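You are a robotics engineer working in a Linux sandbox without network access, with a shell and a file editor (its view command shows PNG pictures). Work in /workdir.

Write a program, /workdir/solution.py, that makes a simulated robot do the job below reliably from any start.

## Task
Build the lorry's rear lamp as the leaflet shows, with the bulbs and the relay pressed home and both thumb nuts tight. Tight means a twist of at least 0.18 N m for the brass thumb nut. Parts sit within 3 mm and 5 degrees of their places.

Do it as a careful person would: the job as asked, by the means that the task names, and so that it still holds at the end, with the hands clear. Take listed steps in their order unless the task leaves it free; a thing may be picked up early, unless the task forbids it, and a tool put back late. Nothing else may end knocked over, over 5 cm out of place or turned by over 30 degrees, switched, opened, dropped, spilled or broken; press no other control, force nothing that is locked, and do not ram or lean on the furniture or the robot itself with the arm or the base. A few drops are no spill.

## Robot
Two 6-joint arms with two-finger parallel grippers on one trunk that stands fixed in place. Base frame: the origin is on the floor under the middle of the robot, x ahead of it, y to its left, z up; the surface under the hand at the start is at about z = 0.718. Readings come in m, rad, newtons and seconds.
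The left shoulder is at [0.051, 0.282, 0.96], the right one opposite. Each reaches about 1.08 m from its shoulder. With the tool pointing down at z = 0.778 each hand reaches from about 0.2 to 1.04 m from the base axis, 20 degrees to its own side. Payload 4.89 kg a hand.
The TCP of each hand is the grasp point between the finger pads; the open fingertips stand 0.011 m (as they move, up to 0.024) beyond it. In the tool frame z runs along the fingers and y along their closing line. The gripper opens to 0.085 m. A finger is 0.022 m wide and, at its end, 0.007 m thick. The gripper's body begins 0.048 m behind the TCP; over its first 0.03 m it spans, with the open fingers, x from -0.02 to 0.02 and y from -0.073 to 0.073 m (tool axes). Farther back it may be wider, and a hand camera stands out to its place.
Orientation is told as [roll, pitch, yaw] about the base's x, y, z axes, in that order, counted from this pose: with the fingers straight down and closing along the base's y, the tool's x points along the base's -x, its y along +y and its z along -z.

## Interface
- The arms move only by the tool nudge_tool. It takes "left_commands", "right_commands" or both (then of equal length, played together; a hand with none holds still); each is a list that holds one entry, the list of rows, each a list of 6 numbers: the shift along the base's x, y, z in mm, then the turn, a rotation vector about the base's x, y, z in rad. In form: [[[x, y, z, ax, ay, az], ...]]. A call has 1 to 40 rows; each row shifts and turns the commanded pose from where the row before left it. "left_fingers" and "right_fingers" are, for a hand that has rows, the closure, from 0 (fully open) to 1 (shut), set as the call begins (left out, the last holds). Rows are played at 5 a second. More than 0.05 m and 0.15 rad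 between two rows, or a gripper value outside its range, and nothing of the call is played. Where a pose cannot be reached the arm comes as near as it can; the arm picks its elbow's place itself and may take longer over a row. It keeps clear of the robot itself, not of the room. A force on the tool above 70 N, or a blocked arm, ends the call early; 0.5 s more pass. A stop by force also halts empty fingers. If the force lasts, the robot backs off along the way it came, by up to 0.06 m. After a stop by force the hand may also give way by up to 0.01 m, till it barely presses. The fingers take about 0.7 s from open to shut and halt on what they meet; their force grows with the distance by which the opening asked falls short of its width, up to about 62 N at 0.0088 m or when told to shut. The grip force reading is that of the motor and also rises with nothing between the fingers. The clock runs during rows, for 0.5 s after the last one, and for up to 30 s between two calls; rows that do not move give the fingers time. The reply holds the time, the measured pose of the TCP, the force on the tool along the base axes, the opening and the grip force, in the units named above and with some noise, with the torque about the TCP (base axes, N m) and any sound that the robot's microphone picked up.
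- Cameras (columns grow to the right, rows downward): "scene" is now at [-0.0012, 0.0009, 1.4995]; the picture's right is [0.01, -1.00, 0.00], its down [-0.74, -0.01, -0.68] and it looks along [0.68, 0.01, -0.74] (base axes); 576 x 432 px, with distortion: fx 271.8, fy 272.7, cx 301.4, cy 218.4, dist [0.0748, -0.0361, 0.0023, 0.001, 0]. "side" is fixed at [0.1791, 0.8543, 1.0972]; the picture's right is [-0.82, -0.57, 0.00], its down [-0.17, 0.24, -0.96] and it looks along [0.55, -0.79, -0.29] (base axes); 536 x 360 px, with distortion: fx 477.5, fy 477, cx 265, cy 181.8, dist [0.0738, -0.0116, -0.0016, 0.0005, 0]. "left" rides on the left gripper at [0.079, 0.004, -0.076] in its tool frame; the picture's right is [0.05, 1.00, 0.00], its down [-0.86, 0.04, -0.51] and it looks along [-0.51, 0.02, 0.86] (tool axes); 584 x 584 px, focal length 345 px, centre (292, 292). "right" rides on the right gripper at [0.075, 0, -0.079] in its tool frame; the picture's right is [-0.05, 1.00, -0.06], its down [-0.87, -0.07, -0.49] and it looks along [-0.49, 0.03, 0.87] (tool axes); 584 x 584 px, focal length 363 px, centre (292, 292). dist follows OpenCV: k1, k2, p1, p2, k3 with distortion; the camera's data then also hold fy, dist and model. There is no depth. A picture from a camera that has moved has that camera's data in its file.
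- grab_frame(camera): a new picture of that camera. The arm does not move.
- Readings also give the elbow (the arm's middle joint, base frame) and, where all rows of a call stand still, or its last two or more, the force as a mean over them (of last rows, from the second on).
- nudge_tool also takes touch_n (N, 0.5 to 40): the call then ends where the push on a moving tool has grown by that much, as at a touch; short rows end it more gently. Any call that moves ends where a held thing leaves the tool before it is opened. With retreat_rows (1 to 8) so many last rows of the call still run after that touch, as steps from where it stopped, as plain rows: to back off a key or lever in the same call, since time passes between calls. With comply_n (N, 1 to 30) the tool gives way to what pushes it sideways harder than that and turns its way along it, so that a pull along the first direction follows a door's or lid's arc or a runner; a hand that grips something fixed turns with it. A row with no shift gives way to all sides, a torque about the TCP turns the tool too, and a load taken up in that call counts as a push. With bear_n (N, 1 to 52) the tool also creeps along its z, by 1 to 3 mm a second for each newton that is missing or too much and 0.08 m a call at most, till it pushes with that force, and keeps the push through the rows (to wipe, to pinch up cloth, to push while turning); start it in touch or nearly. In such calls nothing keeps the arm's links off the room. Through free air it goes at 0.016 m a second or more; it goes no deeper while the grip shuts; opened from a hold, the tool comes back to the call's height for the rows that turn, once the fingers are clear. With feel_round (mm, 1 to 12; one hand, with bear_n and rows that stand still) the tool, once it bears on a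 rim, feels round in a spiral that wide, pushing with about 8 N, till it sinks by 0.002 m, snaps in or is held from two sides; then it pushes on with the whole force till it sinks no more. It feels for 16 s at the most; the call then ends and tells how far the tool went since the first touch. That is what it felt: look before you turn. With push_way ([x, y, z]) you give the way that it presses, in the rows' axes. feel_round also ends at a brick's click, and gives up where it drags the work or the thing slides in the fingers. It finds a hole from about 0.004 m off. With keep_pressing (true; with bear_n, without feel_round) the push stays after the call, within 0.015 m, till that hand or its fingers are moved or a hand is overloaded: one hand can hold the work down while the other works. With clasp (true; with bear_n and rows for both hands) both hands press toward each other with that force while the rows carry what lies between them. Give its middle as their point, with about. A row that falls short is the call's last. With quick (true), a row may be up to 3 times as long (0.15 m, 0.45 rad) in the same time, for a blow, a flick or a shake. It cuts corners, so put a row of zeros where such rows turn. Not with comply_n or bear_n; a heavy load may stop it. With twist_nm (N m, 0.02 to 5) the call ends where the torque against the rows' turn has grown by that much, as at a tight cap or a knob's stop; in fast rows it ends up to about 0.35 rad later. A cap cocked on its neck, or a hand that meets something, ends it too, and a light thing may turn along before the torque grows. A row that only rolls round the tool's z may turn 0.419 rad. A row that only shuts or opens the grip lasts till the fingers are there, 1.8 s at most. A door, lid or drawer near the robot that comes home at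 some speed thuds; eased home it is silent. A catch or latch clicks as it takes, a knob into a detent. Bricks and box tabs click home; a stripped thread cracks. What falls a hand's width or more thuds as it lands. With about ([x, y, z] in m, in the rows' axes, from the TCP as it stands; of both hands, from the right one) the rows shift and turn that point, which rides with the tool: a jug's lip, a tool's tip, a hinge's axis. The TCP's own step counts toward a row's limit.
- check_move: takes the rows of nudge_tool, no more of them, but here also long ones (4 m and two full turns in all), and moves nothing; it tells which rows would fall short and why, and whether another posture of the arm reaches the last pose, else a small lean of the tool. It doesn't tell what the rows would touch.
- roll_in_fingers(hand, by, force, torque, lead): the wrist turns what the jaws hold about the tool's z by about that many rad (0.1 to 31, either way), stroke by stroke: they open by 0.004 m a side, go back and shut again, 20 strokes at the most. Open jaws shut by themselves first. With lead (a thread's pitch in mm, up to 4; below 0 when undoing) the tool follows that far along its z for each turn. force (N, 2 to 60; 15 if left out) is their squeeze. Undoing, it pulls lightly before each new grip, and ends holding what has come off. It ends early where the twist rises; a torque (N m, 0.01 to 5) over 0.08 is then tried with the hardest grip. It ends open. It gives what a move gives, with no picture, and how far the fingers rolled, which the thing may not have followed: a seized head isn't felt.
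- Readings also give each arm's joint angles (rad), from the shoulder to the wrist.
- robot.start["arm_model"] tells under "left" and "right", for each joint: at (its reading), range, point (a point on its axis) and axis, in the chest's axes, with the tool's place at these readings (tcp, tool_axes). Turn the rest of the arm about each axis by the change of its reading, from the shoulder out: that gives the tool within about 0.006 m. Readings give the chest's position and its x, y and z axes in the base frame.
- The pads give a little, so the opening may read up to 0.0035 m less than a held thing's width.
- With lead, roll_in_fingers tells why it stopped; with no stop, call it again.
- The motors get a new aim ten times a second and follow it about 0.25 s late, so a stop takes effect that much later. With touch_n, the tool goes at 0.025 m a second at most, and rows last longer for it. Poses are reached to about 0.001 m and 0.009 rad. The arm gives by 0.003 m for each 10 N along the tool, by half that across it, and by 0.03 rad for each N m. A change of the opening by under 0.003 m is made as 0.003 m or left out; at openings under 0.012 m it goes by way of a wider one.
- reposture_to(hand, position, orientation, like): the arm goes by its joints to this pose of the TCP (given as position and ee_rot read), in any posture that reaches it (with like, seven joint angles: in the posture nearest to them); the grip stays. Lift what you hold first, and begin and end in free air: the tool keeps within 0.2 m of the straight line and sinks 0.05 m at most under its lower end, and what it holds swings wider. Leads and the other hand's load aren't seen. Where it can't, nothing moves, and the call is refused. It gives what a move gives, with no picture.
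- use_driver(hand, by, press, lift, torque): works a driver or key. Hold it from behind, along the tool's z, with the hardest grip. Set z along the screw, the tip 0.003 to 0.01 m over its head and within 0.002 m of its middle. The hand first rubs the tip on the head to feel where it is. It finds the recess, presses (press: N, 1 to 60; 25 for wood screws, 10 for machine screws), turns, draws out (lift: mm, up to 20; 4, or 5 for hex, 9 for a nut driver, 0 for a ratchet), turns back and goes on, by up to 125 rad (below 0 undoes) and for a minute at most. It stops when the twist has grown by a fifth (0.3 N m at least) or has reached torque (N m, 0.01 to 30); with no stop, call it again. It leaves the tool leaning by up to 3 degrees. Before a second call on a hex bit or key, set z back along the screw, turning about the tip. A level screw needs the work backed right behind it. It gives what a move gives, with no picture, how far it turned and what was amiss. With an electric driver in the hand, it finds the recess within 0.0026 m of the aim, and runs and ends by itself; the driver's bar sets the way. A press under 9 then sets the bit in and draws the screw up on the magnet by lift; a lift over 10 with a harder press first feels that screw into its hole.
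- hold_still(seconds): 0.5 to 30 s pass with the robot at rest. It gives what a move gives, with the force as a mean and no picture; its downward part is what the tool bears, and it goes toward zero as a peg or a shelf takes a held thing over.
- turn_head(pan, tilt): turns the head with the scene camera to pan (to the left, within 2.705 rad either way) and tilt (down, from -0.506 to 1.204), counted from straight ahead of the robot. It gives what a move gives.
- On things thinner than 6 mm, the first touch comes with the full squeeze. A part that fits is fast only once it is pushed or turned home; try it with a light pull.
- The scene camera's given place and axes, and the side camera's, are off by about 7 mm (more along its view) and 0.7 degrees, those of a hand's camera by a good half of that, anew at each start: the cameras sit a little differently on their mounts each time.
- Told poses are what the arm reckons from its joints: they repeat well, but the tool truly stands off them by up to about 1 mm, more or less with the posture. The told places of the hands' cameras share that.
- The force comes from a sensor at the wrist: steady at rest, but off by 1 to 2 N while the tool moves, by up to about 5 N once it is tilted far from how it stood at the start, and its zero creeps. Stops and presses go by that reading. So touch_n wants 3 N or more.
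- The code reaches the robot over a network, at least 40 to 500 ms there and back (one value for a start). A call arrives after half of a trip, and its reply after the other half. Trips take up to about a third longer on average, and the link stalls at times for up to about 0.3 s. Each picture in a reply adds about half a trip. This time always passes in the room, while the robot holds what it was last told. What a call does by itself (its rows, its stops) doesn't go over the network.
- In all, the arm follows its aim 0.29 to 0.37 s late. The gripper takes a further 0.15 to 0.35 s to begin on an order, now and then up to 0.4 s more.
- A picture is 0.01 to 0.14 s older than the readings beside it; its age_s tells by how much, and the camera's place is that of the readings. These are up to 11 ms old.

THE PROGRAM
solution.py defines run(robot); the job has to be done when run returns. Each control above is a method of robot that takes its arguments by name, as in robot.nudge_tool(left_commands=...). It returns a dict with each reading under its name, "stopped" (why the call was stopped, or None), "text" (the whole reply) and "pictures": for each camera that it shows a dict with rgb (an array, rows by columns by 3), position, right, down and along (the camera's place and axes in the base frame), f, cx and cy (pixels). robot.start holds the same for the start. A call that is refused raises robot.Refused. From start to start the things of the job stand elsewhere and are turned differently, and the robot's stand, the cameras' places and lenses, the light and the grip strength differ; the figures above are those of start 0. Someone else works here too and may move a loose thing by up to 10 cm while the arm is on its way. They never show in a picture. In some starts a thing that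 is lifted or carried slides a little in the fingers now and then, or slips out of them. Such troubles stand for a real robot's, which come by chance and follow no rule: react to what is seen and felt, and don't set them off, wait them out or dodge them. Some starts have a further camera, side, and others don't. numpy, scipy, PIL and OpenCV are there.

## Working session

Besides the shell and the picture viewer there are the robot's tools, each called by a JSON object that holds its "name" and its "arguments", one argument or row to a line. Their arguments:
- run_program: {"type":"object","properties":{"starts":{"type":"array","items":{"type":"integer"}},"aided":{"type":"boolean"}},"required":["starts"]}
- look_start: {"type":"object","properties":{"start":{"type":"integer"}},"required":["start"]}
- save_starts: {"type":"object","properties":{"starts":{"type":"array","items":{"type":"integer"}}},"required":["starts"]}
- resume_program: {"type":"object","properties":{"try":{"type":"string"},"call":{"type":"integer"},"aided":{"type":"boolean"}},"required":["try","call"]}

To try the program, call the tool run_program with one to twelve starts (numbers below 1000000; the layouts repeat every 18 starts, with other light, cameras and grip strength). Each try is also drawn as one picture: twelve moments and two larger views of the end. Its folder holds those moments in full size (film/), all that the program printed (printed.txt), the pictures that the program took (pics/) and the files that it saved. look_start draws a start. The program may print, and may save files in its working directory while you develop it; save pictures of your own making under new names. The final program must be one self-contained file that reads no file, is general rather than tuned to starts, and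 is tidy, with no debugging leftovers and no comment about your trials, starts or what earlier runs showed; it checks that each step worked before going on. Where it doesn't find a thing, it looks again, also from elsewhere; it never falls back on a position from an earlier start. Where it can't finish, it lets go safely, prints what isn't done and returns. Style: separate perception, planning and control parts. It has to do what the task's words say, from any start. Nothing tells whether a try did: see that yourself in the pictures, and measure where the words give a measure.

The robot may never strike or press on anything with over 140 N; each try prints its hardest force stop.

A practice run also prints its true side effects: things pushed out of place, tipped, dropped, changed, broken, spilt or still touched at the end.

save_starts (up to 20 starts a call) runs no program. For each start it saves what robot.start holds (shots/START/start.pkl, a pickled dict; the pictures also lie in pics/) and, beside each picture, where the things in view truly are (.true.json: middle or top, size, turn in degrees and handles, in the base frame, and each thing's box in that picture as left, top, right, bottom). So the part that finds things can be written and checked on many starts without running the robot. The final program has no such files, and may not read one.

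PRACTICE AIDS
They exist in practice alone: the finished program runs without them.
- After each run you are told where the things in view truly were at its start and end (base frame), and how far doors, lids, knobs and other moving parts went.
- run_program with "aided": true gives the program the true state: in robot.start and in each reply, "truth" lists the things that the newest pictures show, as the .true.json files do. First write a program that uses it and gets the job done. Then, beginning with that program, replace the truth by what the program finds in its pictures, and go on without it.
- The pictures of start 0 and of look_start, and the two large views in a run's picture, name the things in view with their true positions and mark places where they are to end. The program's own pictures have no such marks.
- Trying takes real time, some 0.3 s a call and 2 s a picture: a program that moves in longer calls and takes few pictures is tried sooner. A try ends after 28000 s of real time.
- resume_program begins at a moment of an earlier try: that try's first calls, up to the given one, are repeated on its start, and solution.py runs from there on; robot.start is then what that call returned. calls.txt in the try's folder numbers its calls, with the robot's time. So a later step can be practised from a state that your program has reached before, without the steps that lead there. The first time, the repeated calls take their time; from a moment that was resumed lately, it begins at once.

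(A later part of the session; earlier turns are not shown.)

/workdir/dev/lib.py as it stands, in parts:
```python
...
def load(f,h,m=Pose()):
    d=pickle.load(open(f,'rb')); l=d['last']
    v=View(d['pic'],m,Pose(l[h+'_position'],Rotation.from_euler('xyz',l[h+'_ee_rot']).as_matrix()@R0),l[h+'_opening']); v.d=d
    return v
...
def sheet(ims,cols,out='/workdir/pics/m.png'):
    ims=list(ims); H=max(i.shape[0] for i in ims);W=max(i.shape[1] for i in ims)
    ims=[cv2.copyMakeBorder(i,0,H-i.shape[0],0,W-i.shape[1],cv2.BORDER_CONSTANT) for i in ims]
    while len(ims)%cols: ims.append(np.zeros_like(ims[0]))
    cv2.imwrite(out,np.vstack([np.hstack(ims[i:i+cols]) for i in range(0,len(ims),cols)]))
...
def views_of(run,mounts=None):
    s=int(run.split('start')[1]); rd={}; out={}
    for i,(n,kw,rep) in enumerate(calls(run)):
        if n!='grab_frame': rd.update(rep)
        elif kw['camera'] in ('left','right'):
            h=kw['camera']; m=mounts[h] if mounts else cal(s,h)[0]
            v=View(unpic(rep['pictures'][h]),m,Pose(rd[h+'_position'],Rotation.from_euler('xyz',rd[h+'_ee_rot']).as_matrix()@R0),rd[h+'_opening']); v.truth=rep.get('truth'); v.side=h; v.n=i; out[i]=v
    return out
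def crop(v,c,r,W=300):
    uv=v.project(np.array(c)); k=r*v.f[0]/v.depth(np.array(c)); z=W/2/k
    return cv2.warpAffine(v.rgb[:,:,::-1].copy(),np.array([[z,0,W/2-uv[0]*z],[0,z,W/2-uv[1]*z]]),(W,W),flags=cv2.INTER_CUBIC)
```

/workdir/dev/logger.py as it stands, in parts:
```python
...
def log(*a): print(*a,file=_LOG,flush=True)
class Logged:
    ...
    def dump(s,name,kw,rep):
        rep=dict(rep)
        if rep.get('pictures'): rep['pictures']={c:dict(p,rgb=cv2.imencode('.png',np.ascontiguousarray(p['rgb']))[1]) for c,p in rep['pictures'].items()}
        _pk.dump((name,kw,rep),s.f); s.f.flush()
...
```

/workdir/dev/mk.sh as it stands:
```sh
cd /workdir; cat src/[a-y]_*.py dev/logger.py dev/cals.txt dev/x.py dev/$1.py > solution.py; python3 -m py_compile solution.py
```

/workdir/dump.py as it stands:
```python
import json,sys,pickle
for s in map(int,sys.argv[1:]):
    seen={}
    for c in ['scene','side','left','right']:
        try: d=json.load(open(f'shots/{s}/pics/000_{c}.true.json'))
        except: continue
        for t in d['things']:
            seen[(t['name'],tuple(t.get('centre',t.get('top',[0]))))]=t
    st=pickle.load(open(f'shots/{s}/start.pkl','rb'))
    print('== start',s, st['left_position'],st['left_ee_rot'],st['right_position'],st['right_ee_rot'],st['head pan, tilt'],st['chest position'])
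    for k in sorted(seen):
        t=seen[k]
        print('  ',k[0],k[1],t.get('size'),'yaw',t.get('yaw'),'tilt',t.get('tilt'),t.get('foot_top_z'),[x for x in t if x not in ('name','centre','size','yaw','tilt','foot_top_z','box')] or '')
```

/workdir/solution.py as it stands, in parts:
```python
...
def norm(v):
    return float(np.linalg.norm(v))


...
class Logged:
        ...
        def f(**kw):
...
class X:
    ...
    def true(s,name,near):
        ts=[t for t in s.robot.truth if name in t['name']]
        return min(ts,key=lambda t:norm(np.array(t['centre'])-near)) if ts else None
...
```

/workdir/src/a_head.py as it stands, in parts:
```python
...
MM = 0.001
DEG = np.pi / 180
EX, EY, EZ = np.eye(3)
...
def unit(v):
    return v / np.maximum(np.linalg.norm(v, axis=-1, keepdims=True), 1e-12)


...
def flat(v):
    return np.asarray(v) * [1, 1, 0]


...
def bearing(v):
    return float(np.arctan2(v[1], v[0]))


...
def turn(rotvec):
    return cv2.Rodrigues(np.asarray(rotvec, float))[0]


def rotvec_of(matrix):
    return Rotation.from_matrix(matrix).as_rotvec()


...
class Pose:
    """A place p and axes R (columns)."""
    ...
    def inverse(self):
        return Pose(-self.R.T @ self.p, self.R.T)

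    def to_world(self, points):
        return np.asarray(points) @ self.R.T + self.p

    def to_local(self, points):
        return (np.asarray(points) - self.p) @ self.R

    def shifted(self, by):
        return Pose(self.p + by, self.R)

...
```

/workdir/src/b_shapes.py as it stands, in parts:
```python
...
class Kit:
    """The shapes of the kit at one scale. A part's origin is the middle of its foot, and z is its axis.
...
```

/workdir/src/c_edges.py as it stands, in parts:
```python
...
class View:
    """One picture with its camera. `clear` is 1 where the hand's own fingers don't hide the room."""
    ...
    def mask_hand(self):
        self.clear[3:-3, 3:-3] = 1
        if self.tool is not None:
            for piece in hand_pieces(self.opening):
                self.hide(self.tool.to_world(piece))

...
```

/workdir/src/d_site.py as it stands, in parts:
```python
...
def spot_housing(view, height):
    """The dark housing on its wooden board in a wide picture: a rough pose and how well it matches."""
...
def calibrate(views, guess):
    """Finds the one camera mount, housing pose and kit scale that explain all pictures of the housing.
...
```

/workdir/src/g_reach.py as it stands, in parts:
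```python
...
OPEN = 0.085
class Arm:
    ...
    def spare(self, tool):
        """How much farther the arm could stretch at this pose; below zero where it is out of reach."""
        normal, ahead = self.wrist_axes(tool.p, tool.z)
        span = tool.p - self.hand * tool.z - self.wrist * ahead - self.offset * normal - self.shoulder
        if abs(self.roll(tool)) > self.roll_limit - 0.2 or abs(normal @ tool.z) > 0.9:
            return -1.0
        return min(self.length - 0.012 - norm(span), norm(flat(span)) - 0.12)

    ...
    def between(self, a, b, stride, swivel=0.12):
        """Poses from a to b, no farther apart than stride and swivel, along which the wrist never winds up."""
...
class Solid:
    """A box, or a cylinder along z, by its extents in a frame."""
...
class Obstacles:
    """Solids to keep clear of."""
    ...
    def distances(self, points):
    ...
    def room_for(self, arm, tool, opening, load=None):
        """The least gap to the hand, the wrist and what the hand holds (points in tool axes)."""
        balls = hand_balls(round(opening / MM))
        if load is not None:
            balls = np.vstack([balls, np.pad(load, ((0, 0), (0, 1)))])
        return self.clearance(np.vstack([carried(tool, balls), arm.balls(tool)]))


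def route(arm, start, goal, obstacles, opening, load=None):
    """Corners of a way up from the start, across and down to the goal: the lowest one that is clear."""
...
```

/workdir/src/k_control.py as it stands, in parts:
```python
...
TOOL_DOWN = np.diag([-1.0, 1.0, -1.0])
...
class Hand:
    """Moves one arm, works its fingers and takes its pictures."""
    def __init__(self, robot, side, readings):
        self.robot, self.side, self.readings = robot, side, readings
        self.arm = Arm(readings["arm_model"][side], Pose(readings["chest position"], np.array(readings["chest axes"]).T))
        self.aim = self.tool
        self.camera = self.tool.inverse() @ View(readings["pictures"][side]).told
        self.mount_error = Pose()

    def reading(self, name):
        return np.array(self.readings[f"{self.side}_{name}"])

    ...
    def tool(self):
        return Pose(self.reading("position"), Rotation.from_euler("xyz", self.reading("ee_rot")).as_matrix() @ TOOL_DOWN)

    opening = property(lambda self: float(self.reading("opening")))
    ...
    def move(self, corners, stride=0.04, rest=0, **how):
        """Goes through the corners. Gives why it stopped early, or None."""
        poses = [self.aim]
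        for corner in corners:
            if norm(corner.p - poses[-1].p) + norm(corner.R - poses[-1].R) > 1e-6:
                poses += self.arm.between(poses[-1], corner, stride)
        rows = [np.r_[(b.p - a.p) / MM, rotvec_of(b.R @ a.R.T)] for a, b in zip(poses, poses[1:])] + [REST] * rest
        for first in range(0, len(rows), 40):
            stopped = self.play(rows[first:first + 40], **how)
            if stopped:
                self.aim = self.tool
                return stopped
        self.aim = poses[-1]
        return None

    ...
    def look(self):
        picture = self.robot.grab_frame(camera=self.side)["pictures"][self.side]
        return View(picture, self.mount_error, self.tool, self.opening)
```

```bash
cd /workdir && python3 dump.py 0 18 36 900018 | grep -E "==|bulb|housing|relay|red " | cut -c1-110
```

```text
== start 0 [0.677, 0.2448, 1.0402] [0.0, 0.0, 0.0] [0.6937, -0.2509, 0.9804] [0.0, 0.0, -0.002] [0.01, 0.829] 
   flasher relay (0.957, -0.391, 0.731) [0.027, 0.027, 0.039] yaw -53.0 tilt 90 [0.718, 0.745] 
   lamp bulb (0.548, 0.291, 0.728) [0.025, 0.025, 0.045] yaw -22.0 tilt 81 [0.71, 0.747] 
   lamp bulb (0.739, 0.274, 0.737) [0.025, 0.025, 0.045] yaw 150.0 tilt 80 [0.718, 0.756] 
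   lamp bulb (0.919, 0.302, 0.728) [0.025, 0.025, 0.045] yaw -42.0 tilt 80 [0.71, 0.747] 
   rear lamp housing (0.737, 0.006, 0.747) [0.313, 0.125, 0.04] yaw -85.0 tilt 0 [0.727, 0.767] 
   red lamp lens (0.826, -0.382, 0.749) [0.06, 0.06, 0.053] yaw 133.0 tilt 10 [0.716, 0.783] 
== start 18 [0.5243, 0.1981, 1.023] [-0.001, 0.0, -0.002] [0.6341, -0.3241, 1.0083] [0.0, 0.0, -0.002] [0.073,
   flasher relay (0.957, -0.391, 0.731) [0.027, 0.027, 0.039] yaw -53.0 tilt 90 [0.718, 0.745] 
   lamp bulb (0.548, 0.291, 0.728) [0.025, 0.025, 0.045] yaw -22.0 tilt 81 [0.71, 0.747] 
   lamp bulb (0.739, 0.274, 0.737) [0.025, 0.025, 0.045] yaw 150.0 tilt 80 [0.718, 0.756] 
   lamp bulb (0.919, 0.302, 0.728) [0.025, 0.025, 0.045] yaw -42.0 tilt 80 [0.71, 0.747] 
   rear lamp housing (0.737, 0.006, 0.747) [0.313, 0.125, 0.04] yaw -85.0 tilt 0 [0.727, 0.767] 
   red lamp lens (0.826, -0.382, 0.749) [0.06, 0.06, 0.053] yaw 133.0 tilt 10 [0.716, 0.783] 
== start 36 [0.6385, 0.2938, 1.0683] [0.0, -0.002, -0.002] [0.5865, -0.32, 1.0331] [0.002, 0.0, 0.0] [0.023, 0
   flasher relay (0.957, -0.391, 0.731) [0.027, 0.027, 0.039] yaw -53.0 tilt 90 [0.718, 0.745] 
   lamp bulb (0.548, 0.291, 0.728) [0.025, 0.025, 0.045] yaw -22.0 tilt 81 [0.71, 0.747] 
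   lamp bulb (0.739, 0.274, 0.737) [0.025, 0.025, 0.045] yaw 150.0 tilt 80 [0.718, 0.756] 
   lamp bulb (0.919, 0.302, 0.728) [0.025, 0.025, 0.045] yaw -42.0 tilt 80 [0.71, 0.747] 
   red lamp lens (0.826, -0.382, 0.749) [0.06, 0.06, 0.053] yaw 133.0 tilt 10 [0.716, 0.783] 
== start 900018 [0.5185, 0.2131, 1.0748] [0.0, -0.002, -0.002] [0.5492, -0.2918, 0.9755] [-0.002, 0.0, -0.002]
   flasher relay (0.957, -0.391, 0.731) [0.027, 0.027, 0.039] yaw -53.0 tilt 90 [0.718, 0.745] 
   lamp bulb (0.548, 0.291, 0.728) [0.025, 0.025, 0.045] yaw -22.0 tilt 81 [0.71, 0.747] 
   lamp bulb (0.739, 0.274, 0.737) [0.025, 0.025, 0.045] yaw 150.0 tilt 80 [0.718, 0.756] 
   lamp bulb (0.919, 0.302, 0.728) [0.025, 0.025, 0.045] yaw -42.0 tilt 80 [0.71, 0.747] 
   rear lamp housing (0.737, 0.006, 0.747) [0.313, 0.125, 0.04] yaw -85.0 tilt 0 [0.727, 0.767] 
   red lamp lens (0.826, -0.382, 0.749) [0.06, 0.06, 0.053] yaw 133.0 tilt 10 [0.716, 0.783] 
```

```bash
cd /workdir && python3 - <<'EOF'
import re
p='src/k_control.py'; s=open(p).read()
s=s.replace('''        self.aim = self.tool
        self.camera = self.tool.inverse() @ View(readings["pictures"][side]).told
        self.mount_error = Pose()
''','''        self.mount_error, self.bias = Pose(), np.zeros(3)
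        self.aim = self.tool
        self.camera = self.tool.inverse() @ View(readings["pictures"][side]).told
''')
s=s.replace('''        return Pose(self.reading("position"), Rotation.from_euler("xyz", self.reading("ee_rot")).as_matrix() @ TOOL_DOWN)
''','''        axes = Rotation.from_euler("xyz", self.reading("ee_rot")).as_matrix() @ TOOL_DOWN
        return Pose(self.reading("position") + self.bias, axes)
''')
s=s.replace('''                poses += self.arm.between(poses[-1], corner, stride)''','''                poses += self.arm.between(poses[-1], corner, stride, 0.3 if how.get("quick") else 0.13)''')
s=s.replace('''        return View(picture, self.mount_error, self.tool, self.opening)''','''        return View(dict(picture, position=picture["position"] + self.bias), self.mount_error, self.tool, self.opening)''')
open(p,'w').write(s)
EOF
cat > src/h_plans.py <<'EOF'


# ======================================================================================
# Planning: views, grips and where to put things
# ======================================================================================

def plan_view(arm, camera, obstacles, target, distance, yaw, tilt=(0, 0, 0), row=-0.25):
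    """A tool pose from which the hand's camera sees the target, as near to this yaw and tilt as can be."""
    to_tool = -(unit(camera.R @ [0, row, 1]) * distance + camera.p)
    sideways = np.cross(unit(flat(target - arm.shoulder)), EZ)
    choices = itertools.product((0, 8, 16, 24, 32, 40, 50), (0, 20, -20, 40, -40, 65, -65, 90, -90, 130, -130))
    for lean, spin in sorted(choices, key=lambda choice: 2 * choice[0] + abs(choice[1])):
        R = turn(sideways * lean * DEG) @ turn(EZ * (yaw + spin * DEG)) @ turn(tilt) @ TOOL_DOWN
        tool = Pose(target + R @ to_tool, R)
        sight = np.linspace(target, tool.to_world(camera.p), 20)[7:]
        if arm.spare(tool) > 0 and obstacles.room_for(arm, tool, OPEN) > 0.02 and obstacles.distances(sight).min() > 0.008:
            return tool
    return None
EOF
cat > dev/e7.py <<'EOF'
def run(robot):
    robot=Logged(robot); rd=dict(robot.start)
    L,R=hands=[Hand(robot,h,rd) for h in ('left','right')]
    S,sc=spot_housing(View(rd['pictures']['scene']),0.74); mm=0.97*MM
    def obst(S): return Obstacles([Solid(S,((-900,900),(-900,900),(-100,25)),mm),Solid(Pose(S.to_world([0,0.2,-0.023]),S.R@turn(-EX*30*DEG)),((-.25,.25),(0,.05),(0,.32)))])
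    ob=obst(S)
    def go(h,T,rest=2):
        h.move(route(h.arm,h.aim,T,ob,OPEN),stride=0.05,rest=rest,quick=True)
        log('miss',(h.tool.p-T.p)*1000,rotvec_of(h.tool.R@T.R.T)/DEG)
    def park(h): go(h,Pose([0.45,0.5*h.arm.outward[1],1.0],TOOL_DOWN),0)
    def look(h,tag,target,dist,yaw,tilt=(0,0,0),row=-0.25,rest=2):
        T=plan_view(h.arm,h.camera,ob,target,dist,yaw*DEG,np.array(tilt)*DEG,row)
        if T is None: log('NOVIEW',tag); return
        go(h,T,rest); v=h.look(); log('VIEW',robot.n,tag); return v
    truth={}
    park(R)
    for h in hands:
        sg=h.arm.outward[1]
        vs=[look(h,'cal',S.p+[0,0.02*sg,0],d,y*sg,t,r) for y,t,d,r in [(0,(0,0,0),.3,0),(0,(0,-22,0),.25,-.25),(0,(-25*sg,0,0),.25,-.25),(0,(0,0,0),.21,-.45),(-80,(0,0,0),.27,-.25),(-150,(0,0,0),.25,-.25),(-40,(0,15,0),.25,-.25),(70,(0,0,0),.25,-.25)]]
        h.mount_error,S,scale,q=calibrate([v for v in vs if v],S); ob=obst(S)
        log('CAL',h.side,list(map(float,np.r_[h.mount_error.p,rotvec_of(h.mount_error.R),S.p,bearing(S.x),scale].round(6))),q)
        for xx,yy in [(0.03,-0.17),(0.33,-0.12),(0.33,0.08),(0.33,0.28)]:
            look(h,'survey',S.to_world([-sg*xx,yy,-0.015]),0.35,0,(0,15,0),-0.2,rest=1)
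            for t in robot.truth:
                if any(k in t['name'] for k in ('reflector','bulb','lens','nut','relay','bezel')): truth[t['name'],tuple(np.round(t['centre'],2))]=t
        mine=[t for t in truth.values() if S.to_local(t['centre'])[0]*sg<0]
        for i,t in enumerate(sorted(mine,key=lambda t:-t['centre'][0])):
            c=np.array(t['centre']); d=0.26 if 'bezel' in t['name'] else 0.18
            for yaw,tilt in [(-30,(0,0,0)),(45,(0,-15,0))][::1 if i%2 else -1]:
                look(h,'close %s %s'%(t['name'].replace(' ','_'),','.join(map(str,t['centre']))),c,d if yaw<0 else d+0.03,yaw*sg,tilt,-0.3,rest=1)
        if h is L: park(h)
    park(R); robot.grab_frame(camera='scene')
EOF
sh dev/mk.sh e7
```

```text
(no output)
```

```bash
cd /workdir && cat > dev/fake.py <<'EOF'
# dry run of solution.py with an ideal kinematic robot and stale pictures (catches crashes only)
import sys,os,pickle,json,numpy as np
from scipy.spatial.transform import Rotation as Rt
s=int(sys.argv[1]); st=pickle.load(open(f'/workdir/shots/{s}/start.pkl','rb'))
truth=json.load(open(f'/workdir/shots/{s}/pics/000_scene.true.json'))['things']
class Fake:
    class Refused(Exception): pass
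    def __init__(f): f.start=dict(st,truth=truth); f.r={k:v for k,v in st.items() if k not in('pictures','arm_model')}; f.pics=0
    def nudge_tool(f,**kw):
        for h in ('left','right'):
            if h+'_commands' in kw:
                rows=np.array(kw[h+'_commands'][0]); k=3 if kw.get('quick') else 1
                assert len(rows)<=40 and np.linalg.norm(rows[:,:3],axis=1).max()<=50*k and np.linalg.norm(rows[:,3:],axis=1).max()<=.15*k
                R=Rt.from_euler('xyz',f.r[h+'_ee_rot'])
                for r in rows: R=Rt.from_rotvec(r[3:])*R
                f.r[h+'_ee_rot']=list(R.as_euler('xyz')); f.r[h+'_position']=list(np.array(f.r[h+'_position'])+rows[:,:3].sum(0)/1000); f.r['time']+=len(rows)*.2+.8
                if h+'_fingers' in kw: f.r[h+'_opening']=.085*(1-kw[h+'_fingers'])
        return dict(f.r)
    def grab_frame(f,camera): f.pics+=1; return dict(pictures={camera:st['pictures'][camera]},truth=truth)
os.makedirs('/tmp/fk',exist_ok=True); os.chdir('/tmp/fk'); g={}
exec(compile(open('/workdir/solution.py').read(),'/workdir/solution.py','exec'),g); r=Fake(); g['run'](r); print('time',r.r['time'],'pics',r.pics)
EOF
python3 dev/fake.py 4; grep -c NOVIEW /tmp/fk/log.txt; grep NOVIEW /tmp/fk/log.txt
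```

```text
time 128.4 pics 51
0
```

{"name": "run_program", "arguments": {
  "starts": [1,2,3,4,5,6],
  "aided": true
}}

```text
start 1: the program ran to its end; ended at 135 s after 104 calls; force stops 0; side effects: none; picture: runs/010_start1/film.png
truly, at the start (base frame, m): lamp reflector middle [0.465, 0.272, 0.732], turned 5.0 degrees; amber lamp lens middle [0.723, -0.404, 0.755], turned -169.0 degrees; lamp reflector middle [0.687, 0.163, 0.741], turned -173.0 degrees; red lamp lens middle [0.959, -0.422, 0.75], turned 152.0 degrees; lamp reflector middle [0.906, 0.194, 0.732], turned -38.0 degrees; white lamp lens middle [0.512, -0.255, 0.746], turned 132.0 degrees; chrome lamp bezel middle [0.858, -0.085, 0.743], turned 104.0 degrees; lamp bulb middle [0.577, -0.157, 0.73], turned -150.0 degrees; lamp bulb middle [0.727, 0.298, 0.73], turned 123.0 degrees; lamp bulb middle [0.697, 0.302, 0.73], turned -144.0 degrees; brass thumb nut middle [0.774, -0.511, 0.727], turned -116.0 degrees; brass thumb nut middle [0.845, -0.567, 0.727], turned -40.0 degrees; flasher relay middle [0.851, -0.284, 0.742], turned -131.0 degrees; rear lamp housing middle [0.703, -0.115, 0.748], turned -84.0 degrees; lamp kit board middle [0.754, -0.109, 0.732], turned -84.0 degrees
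truly, at the end (base frame, m): lamp reflector middle [0.465, 0.272, 0.732], turned 5.0 degrees; amber lamp lens middle [0.723, -0.404, 0.755], turned -169.0 degrees; lamp reflector middle [0.687, 0.163, 0.741], turned -173.0 degrees; red lamp lens middle [0.959, -0.422, 0.75], turned 152.0 degrees; lamp reflector middle [0.906, 0.194, 0.732], turned -38.0 degrees; white lamp lens middle [0.512, -0.255, 0.746], turned 132.0 degrees; chrome lamp bezel middle [0.858, -0.085, 0.743], turned 104.0 degrees; lamp bulb middle [0.577, -0.157, 0.73], turned -150.0 degrees; lamp bulb middle [0.727, 0.298, 0.73], turned 123.0 degrees; lamp bulb middle [0.697, 0.302, 0.73], turned -144.0 degrees; brass thumb nut middle [0.774, -0.511, 0.727], turned -116.0 degrees; brass thumb nut middle [0.845, -0.567, 0.727], turned -40.0 degrees; flasher relay middle [0.851, -0.284, 0.742], turned -131.0 degrees
truly, parts that move: brown carton back wall turns from 90 (shut) to 0 (open) degrees: 178 at the start, 178 to 178 on the way, 178 at the end

start 2: the program ran to its end; ended at 160 s after 104 calls; force stops 0; side effects: none; picture: runs/010_start2/film.png
truly, at the start (base frame, m): lamp reflector middle [0.827, 0.376, 0.725], turned 173.0 degrees; amber lamp lens middle [0.849, -0.431, 0.748], turned -146.0 degrees; lamp reflector middle [0.658, 0.092, 0.725], turned -43.0 degrees; red lamp lens middle [0.758, -0.393, 0.748], turned 86.0 degrees; lamp reflector middle [0.964, 0.226, 0.734], turned -171.0 degrees; white lamp lens middle [0.644, -0.295, 0.744], turned -4.0 degrees; chrome lamp bezel middle [0.931, -0.06, 0.736], turned 81.0 degrees; lamp bulb middle [0.872, 0.14, 0.731], turned 119.0 degrees; lamp bulb middle [0.9, 0.263, 0.731], turned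 -56.0 degrees; lamp bulb middle [0.817, 0.135, 0.731], turned 170.0 degrees; brass thumb nut middle [0.936, -0.258, 0.728], turned -68.0 degrees; brass thumb nut middle [1.015, -0.355, 0.719], turned -147.0 degrees; flasher relay middle [0.822, -0.262, 0.735], turned -127.0 degrees; rear lamp housing middle [0.78, -0.062, 0.742], turned -93.0 degrees
truly, at the end (base frame, m): lamp reflector middle [0.827, 0.376, 0.725], turned 173.0 degrees; amber lamp lens middle [0.849, -0.431, 0.748], turned -146.0 degrees; lamp reflector middle [0.658, 0.092, 0.725], turned -43.0 degrees; red lamp lens middle [0.758, -0.393, 0.748], turned 86.0 degrees; lamp reflector middle [0.964, 0.226, 0.734], turned -171.0 degrees; white lamp lens middle [0.644, -0.295, 0.744], turned -4.0 degrees; chrome lamp bezel middle [0.931, -0.06, 0.736], turned 81.0 degrees; lamp bulb middle [0.872, 0.14, 0.731], turned 119.0 degrees; lamp bulb middle [0.9, 0.263, 0.731], turned -56.0 degrees; lamp bulb middle [0.817, 0.135, 0.731], turned 170.0 degrees; brass thumb nut middle [0.936, -0.258, 0.728], turned -68.0 degrees; brass thumb nut middle [1.015, -0.355, 0.719], turned -147.0 degrees; flasher relay middle [0.822, -0.262, 0.735], turned -127.0 degrees; teal bike shorts middle [0.769, -0.633, 0.745], its own corners (two of the hem, then the upper outer ends) [[0.722, -0.621, 0.713], [0.723, -0.739, 0.713], [0.831, -0.758, 0.716], [0.863, -0.61, 0.715]], the middle of its top edge [0.787, -0.711, 0.713], 19% lying open
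truly, parts that move: brown carton left wall turns from 90 (shut) to 0 (open) degrees: 2 at the start, 2 to 2 on the way, 2 at the end

start 3: the program ran to its end; ended at 141 s after 104 calls; force stops 0; side effects: none; picture: runs/010_start3/film.png
truly, at the start (base frame, m): lamp reflector middle [0.709, 0.331, 0.727], turned 5.0 degrees; amber lamp lens middle [0.737, -0.388, 0.751], turned 175.0 degrees; lamp reflector middle [0.816, 0.203, 0.736], turned 149.0 degrees; red lamp lens middle [0.585, -0.472, 0.751], turned -80.0 degrees; lamp reflector middle [0.834, 0.332, 0.727], turned 130.0 degrees; white lamp lens middle [0.408, -0.187, 0.742], turned 149.0 degrees; chrome lamp bezel middle [0.847, -0.103, 0.738], turned 77.0 degrees; lamp bulb middle [0.563, 0.025, 0.725], turned -56.0 degrees; lamp bulb middle [0.918, 0.175, 0.728], turned 24.0 degrees; lamp bulb middle [0.655, 0.103, 0.734], turned 72.0 degrees; brass thumb nut middle [0.788, -0.286, 0.731], turned -54.0 degrees; brass thumb nut middle [0.865, -0.33, 0.731], turned 155.0 degrees; flasher relay middle [0.895, -0.47, 0.728], turned 155.0 degrees; rear lamp housing middle [0.686, -0.11, 0.744], turned -93.0 degrees; lamp kit board middle [0.739, -0.113, 0.727], turned -93.0 degrees; teal bike shorts middle [0.669, -0.681, 0.747], its own corners (two of the hem, then the upper outer ends) [[0.622, -0.668, 0.716], [0.622, -0.786, 0.716], [0.73, -0.806, 0.719], [0.763, -0.658, 0.717]], the middle of its top edge [0.686, -0.758, 0.716], 19% lying open
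truly, at the end (base frame, m): lamp reflector middle [0.709, 0.331, 0.727], turned 5.0 degrees; amber lamp lens middle [0.737, -0.388, 0.751], turned 175.0 degrees; lamp reflector middle [0.816, 0.203, 0.736], turned 149.0 degrees; red lamp lens middle [0.585, -0.472, 0.751], turned -80.0 degrees; lamp reflector middle [0.834, 0.332, 0.727], turned 130.0 degrees; white lamp lens middle [0.408, -0.187, 0.742], turned 149.0 degrees; chrome lamp bezel middle [0.847, -0.103, 0.738], turned 77.0 degrees; lamp bulb middle [0.563, 0.025, 0.725], turned -56.0 degrees; lamp bulb middle [0.918, 0.175, 0.728], turned 24.0 degrees; lamp bulb middle [0.655, 0.103, 0.734], turned 72.0 degrees; brass thumb nut middle [0.788, -0.286, 0.731], turned -54.0 degrees; brass thumb nut middle [0.865, -0.33, 0.731], turned 155.0 degrees; flasher relay middle [0.895, -0.47, 0.728], turned 155.0 degrees; teal bike shorts middle [0.669, -0.681, 0.747], its own corners (two of the hem, then the upper outer ends) [[0.622, -0.668, 0.716], [0.622, -0.786, 0.716], [0.73, -0.806, 0.719], [0.763, -0.658, 0.717]], the middle of its top edge [0.686, -0.758, 0.716], 19% lying open
truly, parts that move: brown carton back bottom flap turns from 90 (shut) to 0 (open) degrees: 0 at the start, 0 to 0 on the way, 0 at the end

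start 4: the program ran to its end; ended at 168 s after 104 calls; force stops 0; side effects: none; picture: runs/010_start4/film.png
truly, at the start (base frame, m): lamp reflector middle [0.821, 0.34, 0.738], turned 155.0 degrees; amber lamp lens middle [0.731, -0.199, 0.753], turned -114.0 degrees; lamp reflector middle [0.843, 0.498, 0.729], turned -28.0 degrees; red lamp lens middle [0.857, -0.354, 0.75], turned -16.0 degrees; lamp reflector middle [0.954, 0.434, 0.735], turned -59.0 degrees; white lamp lens middle [0.62, -0.056, 0.744], turned -149.0 degrees; chrome lamp bezel middle [0.917, 0.066, 0.74], turned -93.0 degrees; lamp bulb middle [0.663, 0.464, 0.727], turned 95.0 degrees; lamp bulb middle [0.778, 0.243, 0.736], turned -63.0 degrees; lamp bulb middle [0.716, 0.236, 0.736], turned 15.0 degrees; brass thumb nut middle [1.07, -0.26, 0.724], turned -129.0 degrees; brass thumb nut middle [0.844, -0.183, 0.732], turned -82.0 degrees; flasher relay middle [0.939, -0.355, 0.73], turned -172.0 degrees; rear lamp housing middle [0.775, 0.036, 0.746], turned -86.0 degrees
truly, at the end (base frame, m): lamp reflector middle [0.821, 0.34, 0.738], turned 155.0 degrees; amber lamp lens middle [0.731, -0.199, 0.753], turned -114.0 degrees; lamp reflector middle [0.843, 0.498, 0.729], turned -28.0 degrees; red lamp lens middle [0.857, -0.354, 0.75], turned -16.0 degrees; lamp reflector middle [0.954, 0.434, 0.735], turned -59.0 degrees; white lamp lens middle [0.62, -0.056, 0.744], turned -149.0 degrees; chrome lamp bezel middle [0.917, 0.066, 0.74], turned -93.0 degrees; lamp bulb middle [0.663, 0.464, 0.727], turned 95.0 degrees; lamp bulb middle [0.778, 0.243, 0.736], turned -63.0 degrees; lamp bulb middle [0.716, 0.236, 0.736], turned 15.0 degrees; brass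 thumb nut middle [1.07, -0.26, 0.724], turned -129.0 degrees; brass thumb nut middle [0.844, -0.183, 0.732], turned -82.0 degrees; flasher relay middle [0.939, -0.355, 0.73], turned -172.0 degrees
truly, parts that move: brown carton back wall turns from 90 (shut) to 0 (open) degrees: 178 at the start, 178 to 178 on the way, 178 at the end

start 5: the program ran to its end; ended at 137 s after 104 calls; force stops 0; side effects: none; picture: runs/010_start5/film.png
truly, at the start (base frame, m): lamp reflector middle [0.67, 0.367, 0.732], turned 37.0 degrees; amber lamp lens middle [0.809, -0.353, 0.75], turned -140.0 degrees; lamp reflector middle [0.935, 0.221, 0.736], turned -178.0 degrees; red lamp lens middle [0.645, -0.327, 0.75], turned 20.0 degrees; lamp reflector middle [0.779, 0.448, 0.727], turned -95.0 degrees; white lamp lens middle [0.623, -0.209, 0.747], turned -92.0 degrees; chrome lamp bezel middle [0.916, -0.029, 0.738], turned 105.0 degrees; lamp bulb middle [0.696, 0.23, 0.734], turned -176.0 degrees; lamp bulb middle [0.848, 0.178, 0.734], turned -54.0 degrees; lamp bulb middle [0.795, 0.331, 0.734], turned 140.0 degrees; brass thumb nut middle [0.974, -0.348, 0.721], turned -179.0 degrees; brass thumb nut middle [0.903, -0.385, 0.73], turned 134.0 degrees; flasher relay middle [0.888, -0.442, 0.728], turned 43.0 degrees; rear lamp housing middle [0.753, -0.011, 0.744], turned -95.0 degrees; lamp kit board middle [0.806, -0.015, 0.726], turned -95.0 degrees
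truly, at the end (base frame, m): lamp reflector middle [0.67, 0.367, 0.732], turned 37.0 degrees; amber lamp lens middle [0.809, -0.353, 0.75], turned -140.0 degrees; lamp reflector middle [0.935, 0.221, 0.736], turned -178.0 degrees; red lamp lens middle [0.645, -0.327, 0.75], turned 20.0 degrees; lamp reflector middle [0.779, 0.448, 0.727], turned -95.0 degrees; white lamp lens middle [0.623, -0.209, 0.747], turned -92.0 degrees; chrome lamp bezel middle [0.916, -0.029, 0.738], turned 105.0 degrees; lamp bulb middle [0.696, 0.23, 0.734], turned -176.0 degrees; lamp bulb middle [0.848, 0.178, 0.734], turned -54.0 degrees; lamp bulb middle [0.795, 0.331, 0.734], turned 140.0 degrees; brass thumb nut middle [0.974, -0.348, 0.721], turned -179.0 degrees; brass thumb nut middle [0.903, -0.385, 0.73], turned 134.0 degrees; flasher relay middle [0.888, -0.442, 0.728], turned 43.0 degrees; teal bike shorts middle [0.72, -0.581, 0.747], its own corners (two of the hem, then the upper outer ends) [[0.674, -0.567, 0.715], [0.67, -0.685, 0.715], [0.777, -0.708, 0.719], [0.815, -0.561, 0.717]], the middle of its top edge [0.735, -0.659, 0.715], 19% lying open

start 6: the program ran to its end; ended at 149 s after 104 calls; force stops 0; side effects: none; picture: runs/010_start6/film.png
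truly, at the start (base frame, m): lamp reflector middle [0.408, 0.238, 0.728], turned -95.0 degrees; amber lamp lens middle [0.649, -0.099, 0.751], turned -114.0 degrees; lamp reflector middle [0.852, 0.562, 0.728], turned -103.0 degrees; red lamp lens middle [0.926, -0.158, 0.742], turned -73.0 degrees; lamp reflector middle [0.821, 0.341, 0.736], turned 138.0 degrees; white lamp lens middle [0.635, -0.192, 0.751], turned -179.0 degrees; chrome lamp bezel middle [0.798, 0.158, 0.738], turned 105.0 degrees; lamp bulb middle [0.904, 0.387, 0.726], turned -147.0 degrees; lamp bulb middle [0.534, 0.43, 0.726], turned -142.0 degrees; lamp bulb middle [0.662, 0.5, 0.734], turned -159.0 degrees; brass thumb nut middle [0.776, -0.093, 0.731], turned 130.0 degrees; brass thumb nut middle [0.715, -0.13, 0.731], turned 5.0 degrees; flasher relay middle [0.836, -0.245, 0.729], turned -149.0 degrees; rear lamp housing middle [0.658, 0.154, 0.744], turned -91.0 degrees; lamp kit board middle [0.71, 0.153, 0.727], turned -91.0 degrees; teal bike shorts middle [0.66, -0.417, 0.748], its own corners (two of the hem, then the upper outer ends) [[0.613, -0.406, 0.717], [0.616, -0.524, 0.717], [0.725, -0.54, 0.72], [0.753, -0.391, 0.718]], the middle of its top edge [0.68, -0.494, 0.717], 19% lying open
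truly, at the end (base frame, m): lamp reflector middle [0.408, 0.238, 0.728], turned -95.0 degrees; amber lamp lens middle [0.649, -0.099, 0.751], turned -114.0 degrees; lamp reflector middle [0.852, 0.562, 0.728], turned -103.0 degrees; red lamp lens middle [0.926, -0.158, 0.742], turned -73.0 degrees; lamp reflector middle [0.821, 0.341, 0.736], turned 138.0 degrees; white lamp lens middle [0.635, -0.192, 0.751], turned -179.0 degrees; chrome lamp bezel middle [0.798, 0.158, 0.738], turned 105.0 degrees; lamp bulb middle [0.904, 0.387, 0.726], turned -147.0 degrees; lamp bulb middle [0.534, 0.43, 0.726], turned -142.0 degrees; lamp bulb middle [0.662, 0.5, 0.734], turned -159.0 degrees; brass thumb nut middle [0.776, -0.093, 0.731], turned 130.0 degrees; brass thumb nut middle [0.715, -0.13, 0.731], turned 5.0 degrees; flasher relay middle [0.836, -0.245, 0.729], turned -149.0 degrees; teal bike shorts middle [0.66, -0.417, 0.748], its own corners (two of the hem, then the upper outer ends) [[0.613, -0.406, 0.717], [0.616, -0.524, 0.717], [0.725, -0.54, 0.72], [0.753, -0.391, 0.718]], the middle of its top edge [0.68, -0.494, 0.717], 19% lying open; folded orange bike shorts middle [0.487, -0.739, 0.739], turned 0.0 degrees; folded black bike shorts middle [0.49, -0.758, 0.723], turned -2.0 degrees
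```

```bash
cd /workdir; grep -h CAL runs/009_*/log.txt | cut -c1-200; grep miss runs/009_start1/log.txt | head -30; grep -h -E "NOVIEW|stopped" runs/009_*/log.txt | cut -c1-250
```

```text
grep: runs/009_*/log.txt: No such file or directory
grep: runs/009_start1/log.txt: No such file or directory
grep: runs/009_*/log.txt: No such file or directory
```

```bash
cd /workdir && grep -h CAL runs/010_*/log.txt | cut -c1-200; grep -h miss runs/010_start4/log.txt | head -14; grep -h -E "NOVIEW|stopped" runs/010_*/log.txt | cut -c1-250
```

```text
CAL left [0.00114, 0.002015, 0.005013, -0.004347, 0.002634, -0.004526, 0.703728, -0.114738, 0.743042, -1.458669, 0.931836] [0.72 0.69 0.67 0.77 0.71 0.74 0.75 0.75]
CAL right [-0.000325, -0.001555, -0.00255, -0.005276, -0.001711, 0.005376, 0.703434, -0.114462, 0.742807, -1.461059, 0.933809] [0.7  0.69 0.62 0.74 0.72 0.71 0.67 0.71]
CAL left [0.001788, 0.002101, 0.00086, -0.000741, 0.000732, -0.005268, 0.779803, -0.062357, 0.735658, -1.617302, 0.992389] [0.77 0.78 0.7  0.77 0.74 0.74 0.73 0.75]
CAL right [-0.001449, -0.000197, 0.001045, 0.001661, 0.001077, -0.002206, 0.779963, -0.06213, 0.736331, -1.614475, 0.991185] [0.73 0.7  0.58 0.73 0.71 0.72 0.72 0.74]
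CAL left [-0.00124, 0.000889, -0.001942, 0.000369, 0.00165, -0.005933, 0.685395, -0.109886, 0.739525, -1.622353, 0.996194] [0.76 0.75 0.73 0.79 0.77 0.75 0.75 0.78]
CAL right [0.002395, -1.8e-05, -6.4e-05, 0.001127, 0.001008, -0.000201, 0.685518, -0.109972, 0.73867, -1.630476, 0.993008] [0.75 0.76 0.79 0.8  0.8  0.76 0.78 0.78]
CAL left [-0.001297, -0.002584, 0.005907, -0.002746, -0.001385, -0.002584, 0.774543, 0.035586, 0.740207, -1.499905, 0.97436] [0.79 0.79 0.75 0.76 0.77 0.75 0.75 0.78]
CAL right [-0.002048, -0.000959, -0.004036, -9.8e-05, 9.5e-05, 0.002075, 0.774213, 0.035643, 0.739791, -1.500171, 0.972751] [0.75 0.74 0.74 0.79 0.74 0.75 0.75 0.79]
CAL left [0.002209, -0.004886, 0.004824, 0.000716, 0.001607, 0.000282, 0.753542, -0.01042, 0.738165, -1.652647, 0.982671] [0.77 0.78 0.73 0.77 0.75 0.77 0.79 0.78]
CAL right [-0.000502, -0.004279, 0.007878, -0.003633, 0.004879, 0.000258, 0.753436, -0.009931, 0.73838, -1.65535, 0.979352] [0.8  0.78 0.77 0.79 0.78 0.76 0.76 0.76]
CAL left [-0.001337, 0.000963, 0.004994, 0.004633, 0.000591, 0.002613, 0.658486, 0.153676, 0.738937, -1.58764, 0.948168] [0.76 0.76 0.75 0.82 0.8  0.81 0.77 0.8 ]
CAL right [0.000348, -0.001662, -0.012678, 0.003187, -0.006429, 0.000422, 0.658906, 0.153603, 0.737602, -1.589648, 0.946592] [0.77 0.77 0.68 0.78 0.78 0.73 0.79 0.78]
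miss [ 0.   0.3 -0.4] [0.11 0.11 0.11]
miss [ 0.41 -0.44 -0.46] [ 0.   -0.11  0.  ]
miss [ 0.55 -0.16 -0.12] [0.   0.11 0.  ]
miss [ 0.15 -0.15  0.04] [ 0.13  0.11 -0.06]
miss [ 0.43 -0.39 -0.23] [ 0.11  0.23 -0.  ]
miss [ 0.95 -0.11 -0.12] [-0.23 -0.04  0.19]
miss [ 1.13 -0.07  0.11] [ 0.08 -0.02  0.11]
miss [ 0.94 -0.43  0.17] [-0.06  0.23  0.2 ]
miss [ 0.78  0.41 -0.19] [ 0.04  0.11 -0.1 ]
miss [1.98 0.31 0.03] [ 0.    0.13 -0.11]
miss [ 1.46  0.72 -0.17] [-0.11  0.13  0.03]
miss [ 1.51  0.28 -0.85] [ 0.    0.2  -0.07]
miss [1.42 1.04 0.23] [ 0.07  0.08 -0.  ]
miss [1.87 0.89 0.22] [0.01 0.15 0.01]
```

```bash
cd /workdir && for s in 1 4 6; do grep -h miss runs/010_start$s/log.txt | awk 'NR%3==0' | sed 's/miss //; s/\] \[.*/]/' | tr -s ' ' | tr '\n' ' '; echo; done; cat >> dev/lib.py <<'EOF'
def dataset(run):
    L=open('/workdir/runs/%s/log.txt'%run).read().split('\n'); C={}
    for l in L:
        if l.startswith('CAL'): c=np.array(eval(l[l.index('['):l.index(']')+1])); C[l.split()[1]]=(Pose(c[:3],turn(c[3:6])),Pose(c[6:9],turn(EZ*c[9])),c[10])
    V=views_of(run,{h:c[0] for h,c in C.items()}); T={}
    for l in L:
        if l.startswith('VIEW'): w=l.split(); V[int(w[1])].tag=w[2:]
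    for v in V.values():
        for t in v.truth:
            if any(k in t['name'] for k in ('reflector','bulb','lens','nut','relay','bezel','leaflet','housing')) and not any(norm(np.array(t['centre'])-u['centre'])<0.004 for u in T.values()): T[len(T)]=t
    return list(V.values()),C,list(T.values())
EOF
cat > dev/t4.py <<'EOF'
exec(open('/workdir/dev/lib.py').read())
for s in range(1,7):
    V,C,T=dataset('010_start%d'%s); out=[]
    for h in ('left','right'):
        vs=[v for v in V if v.side==h and v.tag[0] in('cal','survey')][:11]
        m,P,sc,q=calibrate(vs,C[h][1]); out.append((P,sc))
    print(s,'cal only',(C['left'][1].p-C['right'][1].p)*1000,round((bearing(C['left'][1].x)-bearing(C['right'][1].x))/DEG,2),'with survey',(out[0][0].p-out[1][0].p)*1000,round((bearing(out[0][0].x)-bearing(out[1][0].x))/DEG,2),round(out[0][1],4),round(out[1][1],4),[round(t['size'][0]/.33,4) for t in T if 'housing' in t['name']],q[-3:],[(t['centre'],t['size'],t['yaw'],t['tilt']) for t in T if 'leaflet' in t['name']])
sheet([cv2.resize(v.rgb[:,:,::-1],(380,380),interpolation=cv2.INTER_AREA) for v in dataset('010_start4')[0] if v.tag[0]=='survey'],4)
EOF
python3 dev/t4.py
```

```text
[-0.31 0.43 -0.18] [-0.88 0.08 -0.5 ] [-0.63 -0.48 -0.15] [-0.91 -0.22 -0.4 ] [-0.86 -0.35 -0.25] [-1.18 -0.37 -0.05] [-1.18 -0.27 -0.05] [-1.22 -0.2 -0.19] [0.74 0.22 0.24] [ 0.79 0.28 -0.11] [-0.08 -0.09 -0.43] [ 0.18 0.01 -0.18] [ 0.18 0.37 -1.02] [ 0.78 0.17 -0.22] [ 0.39 0.29 -0.17] [ 0.79 0.69 -0.97] [ 0.98 0.57 -0.32] 
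[ 0.55 -0.16 -0.12] [ 0.95 -0.11 -0.12] [ 0.78 0.41 -0.19] [ 1.51 0.28 -0.85] [1.14 1.32 0.14] [ 1.47 0.99 -0.08] [ 1.27 1.29 -0.38] [1.47 1.81 0.04] [1.67 1.11 0.14] [-0.32 0.13 -0.2 ] [ 0.19 -0.63 -0.39] [0.65 0.04 0.05] [ 0.54 -0.59 -0.34] [ 0.77 -0.42 -0.14] [0.57 0.02 0.1 ] [0.87 0.32 0.3 ] [-0.06 0.12 0.07] 
[-0.54 -0.28 0.04] [-0.46 -0.3 -0.08] [-0.31 -0.27 -0.65] [ 0.14 -0.55 -0.58] [ 0.12 -0.52 -0.07] [ 0.01 0.14 -0.22] [ 0.57 0.31 -0.13] [ 0.19 -0.68 0.01] [ 0.59 -0.58 -0.09] [-0.47 0.45 0.54] [-0.63 1.13 -0.02] [-0.53 0.79 0.27] [-1.42 0.71 -0.12] [-0.85 1.1 0.81] [-1.37 0.78 0.65] [-0.47 -0.02 0.45] [-0.75 0.53 0.31] 
1 cal only [ 0.29 -0.28  0.23] 0.14 with survey [ 0.26 -0.27 -0.04] -0.01 0.9346 0.9344 [0.9364] [0.73 0.71 0.  ] [([1.021, -0.094, 0.853], [0.42, 0.193, 0.265], -86.0, 0)]
2 cal only [-0.16 -0.23 -0.67] -0.16 with survey [-0.12 -0.23 -0.67] -0.07 0.993 0.9916 [0.9939] [0.73 0.7  0.  ] [([1.103, -0.076, 0.844], [0.42, 0.193, 0.265], -93.0, 0)]
3 cal only [-0.12  0.09  0.85] 0.47 with survey [-0.07  0.    0.87] -0.0 0.9971 0.9957 [0.997] [0.75 0.   0.  ] [([1.009, -0.127, 0.847], [0.42, 0.193, 0.265], -93.0, 0)]
4 cal only [ 0.33 -0.06  0.42] 0.02 with survey [ 0.33 -0.08  0.32] 0.0 0.9751 0.9739 [0.9758] [0.75 0.   0.  ] [([1.096, 0.066, 0.849], [0.42, 0.193, 0.265], -84.0, 0)]
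5 cal only [ 0.11 -0.49 -0.22] 0.15 with survey [ 0.14 -0.52 -0.17] -0.05 0.9826 0.9814 [0.9818] [0.76 0.77 0.81] [([1.075, -0.012, 0.847], [0.42, 0.193, 0.265], -95.0, 0)]
6 cal only [-0.42  0.07  1.33] 0.12 with survey [-0.42  0.02  1.3 ] 0.04 0.9488 0.949 [0.9515] [0.75 0.   0.  ] [([0.98, 0.131, 0.848], [0.42, 0.193, 0.265], -90.0, 0)]
```

View /workdir/pics/m.png

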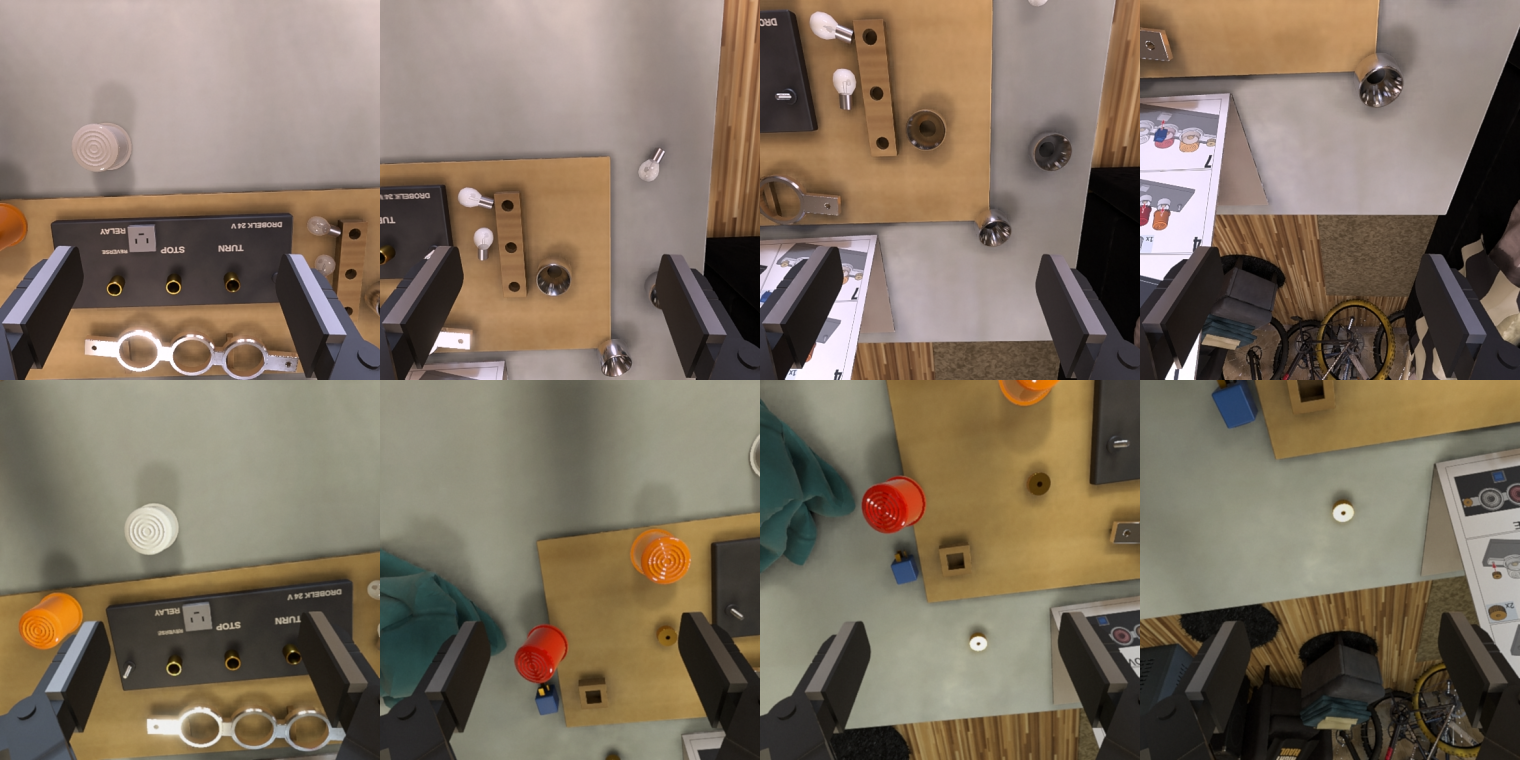

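```bash
cd /workdir && cat > dev/mkds.py <<'EOF'
exec(open('/workdir/dev/lib.py').read())
for run in sys.argv[1:]:
    V,C,T=dataset(run); out={}
    for h in ('left','right'):
        vs=[v for v in V if v.side==h and v.tag[0] in('cal','survey')][:11]
        m,P,sc,q=calibrate(vs,C[h][1]); out[h]=(m.p,m.R,P.p,P.R,sc)
    pickle.dump(out,open('/workdir/runs/%s/cal2.pkl'%run,'wb'))
EOF
python3 dev/mkds.py $(cd runs; ls -d 010_*); cat >> dev/lib.py <<'EOF'
def ds(s):
    run=[os.path.basename(os.path.dirname(f)) for f in glob.glob('/workdir/runs/*_start%d/cal2.pkl'%s)][0]
    V,_,T=dataset(run); C=pickle.load(open('/workdir/runs/%s/cal2.pkl'%run,'rb'))
    S=Pose((C['left'][2]+C['right'][2])/2,C['left'][3])
    for v in V:
        c=C[v.side]; v.told=v.told.shifted(S.p-c[2]); v.tool=v.tool.shifted(S.p-c[2]); v.eye=v.told@Pose(c[0],c[1]); v.mask_hand()
    return V,S,Kit((C['left'][4]+C['right'][4])/2),T
def closeups(V,t): return [v for v in V if v.tag[0]=='close' and norm(np.array(eval(v.tag[2]))-t['centre'])<0.004]
EOF
cat > dev/t5.py <<'EOF'
exec(open('/workdir/dev/lib.py').read())
ims=[]
for s,names in ((4,('reflector','red','white')),(5,('reflector','amber','white'))):
    V,S,kit,T=ds(s)
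    for t in T:
        if any(n in t['name'] for n in names):
            for v in closeups(V,t): ims.append(crop(v,t['centre'],0.036 if 'refl' in t['name'] else 0.05,300))
sheet(ims,5)
EOF
python3 dev/t5.py
```

```text
(no output)
```

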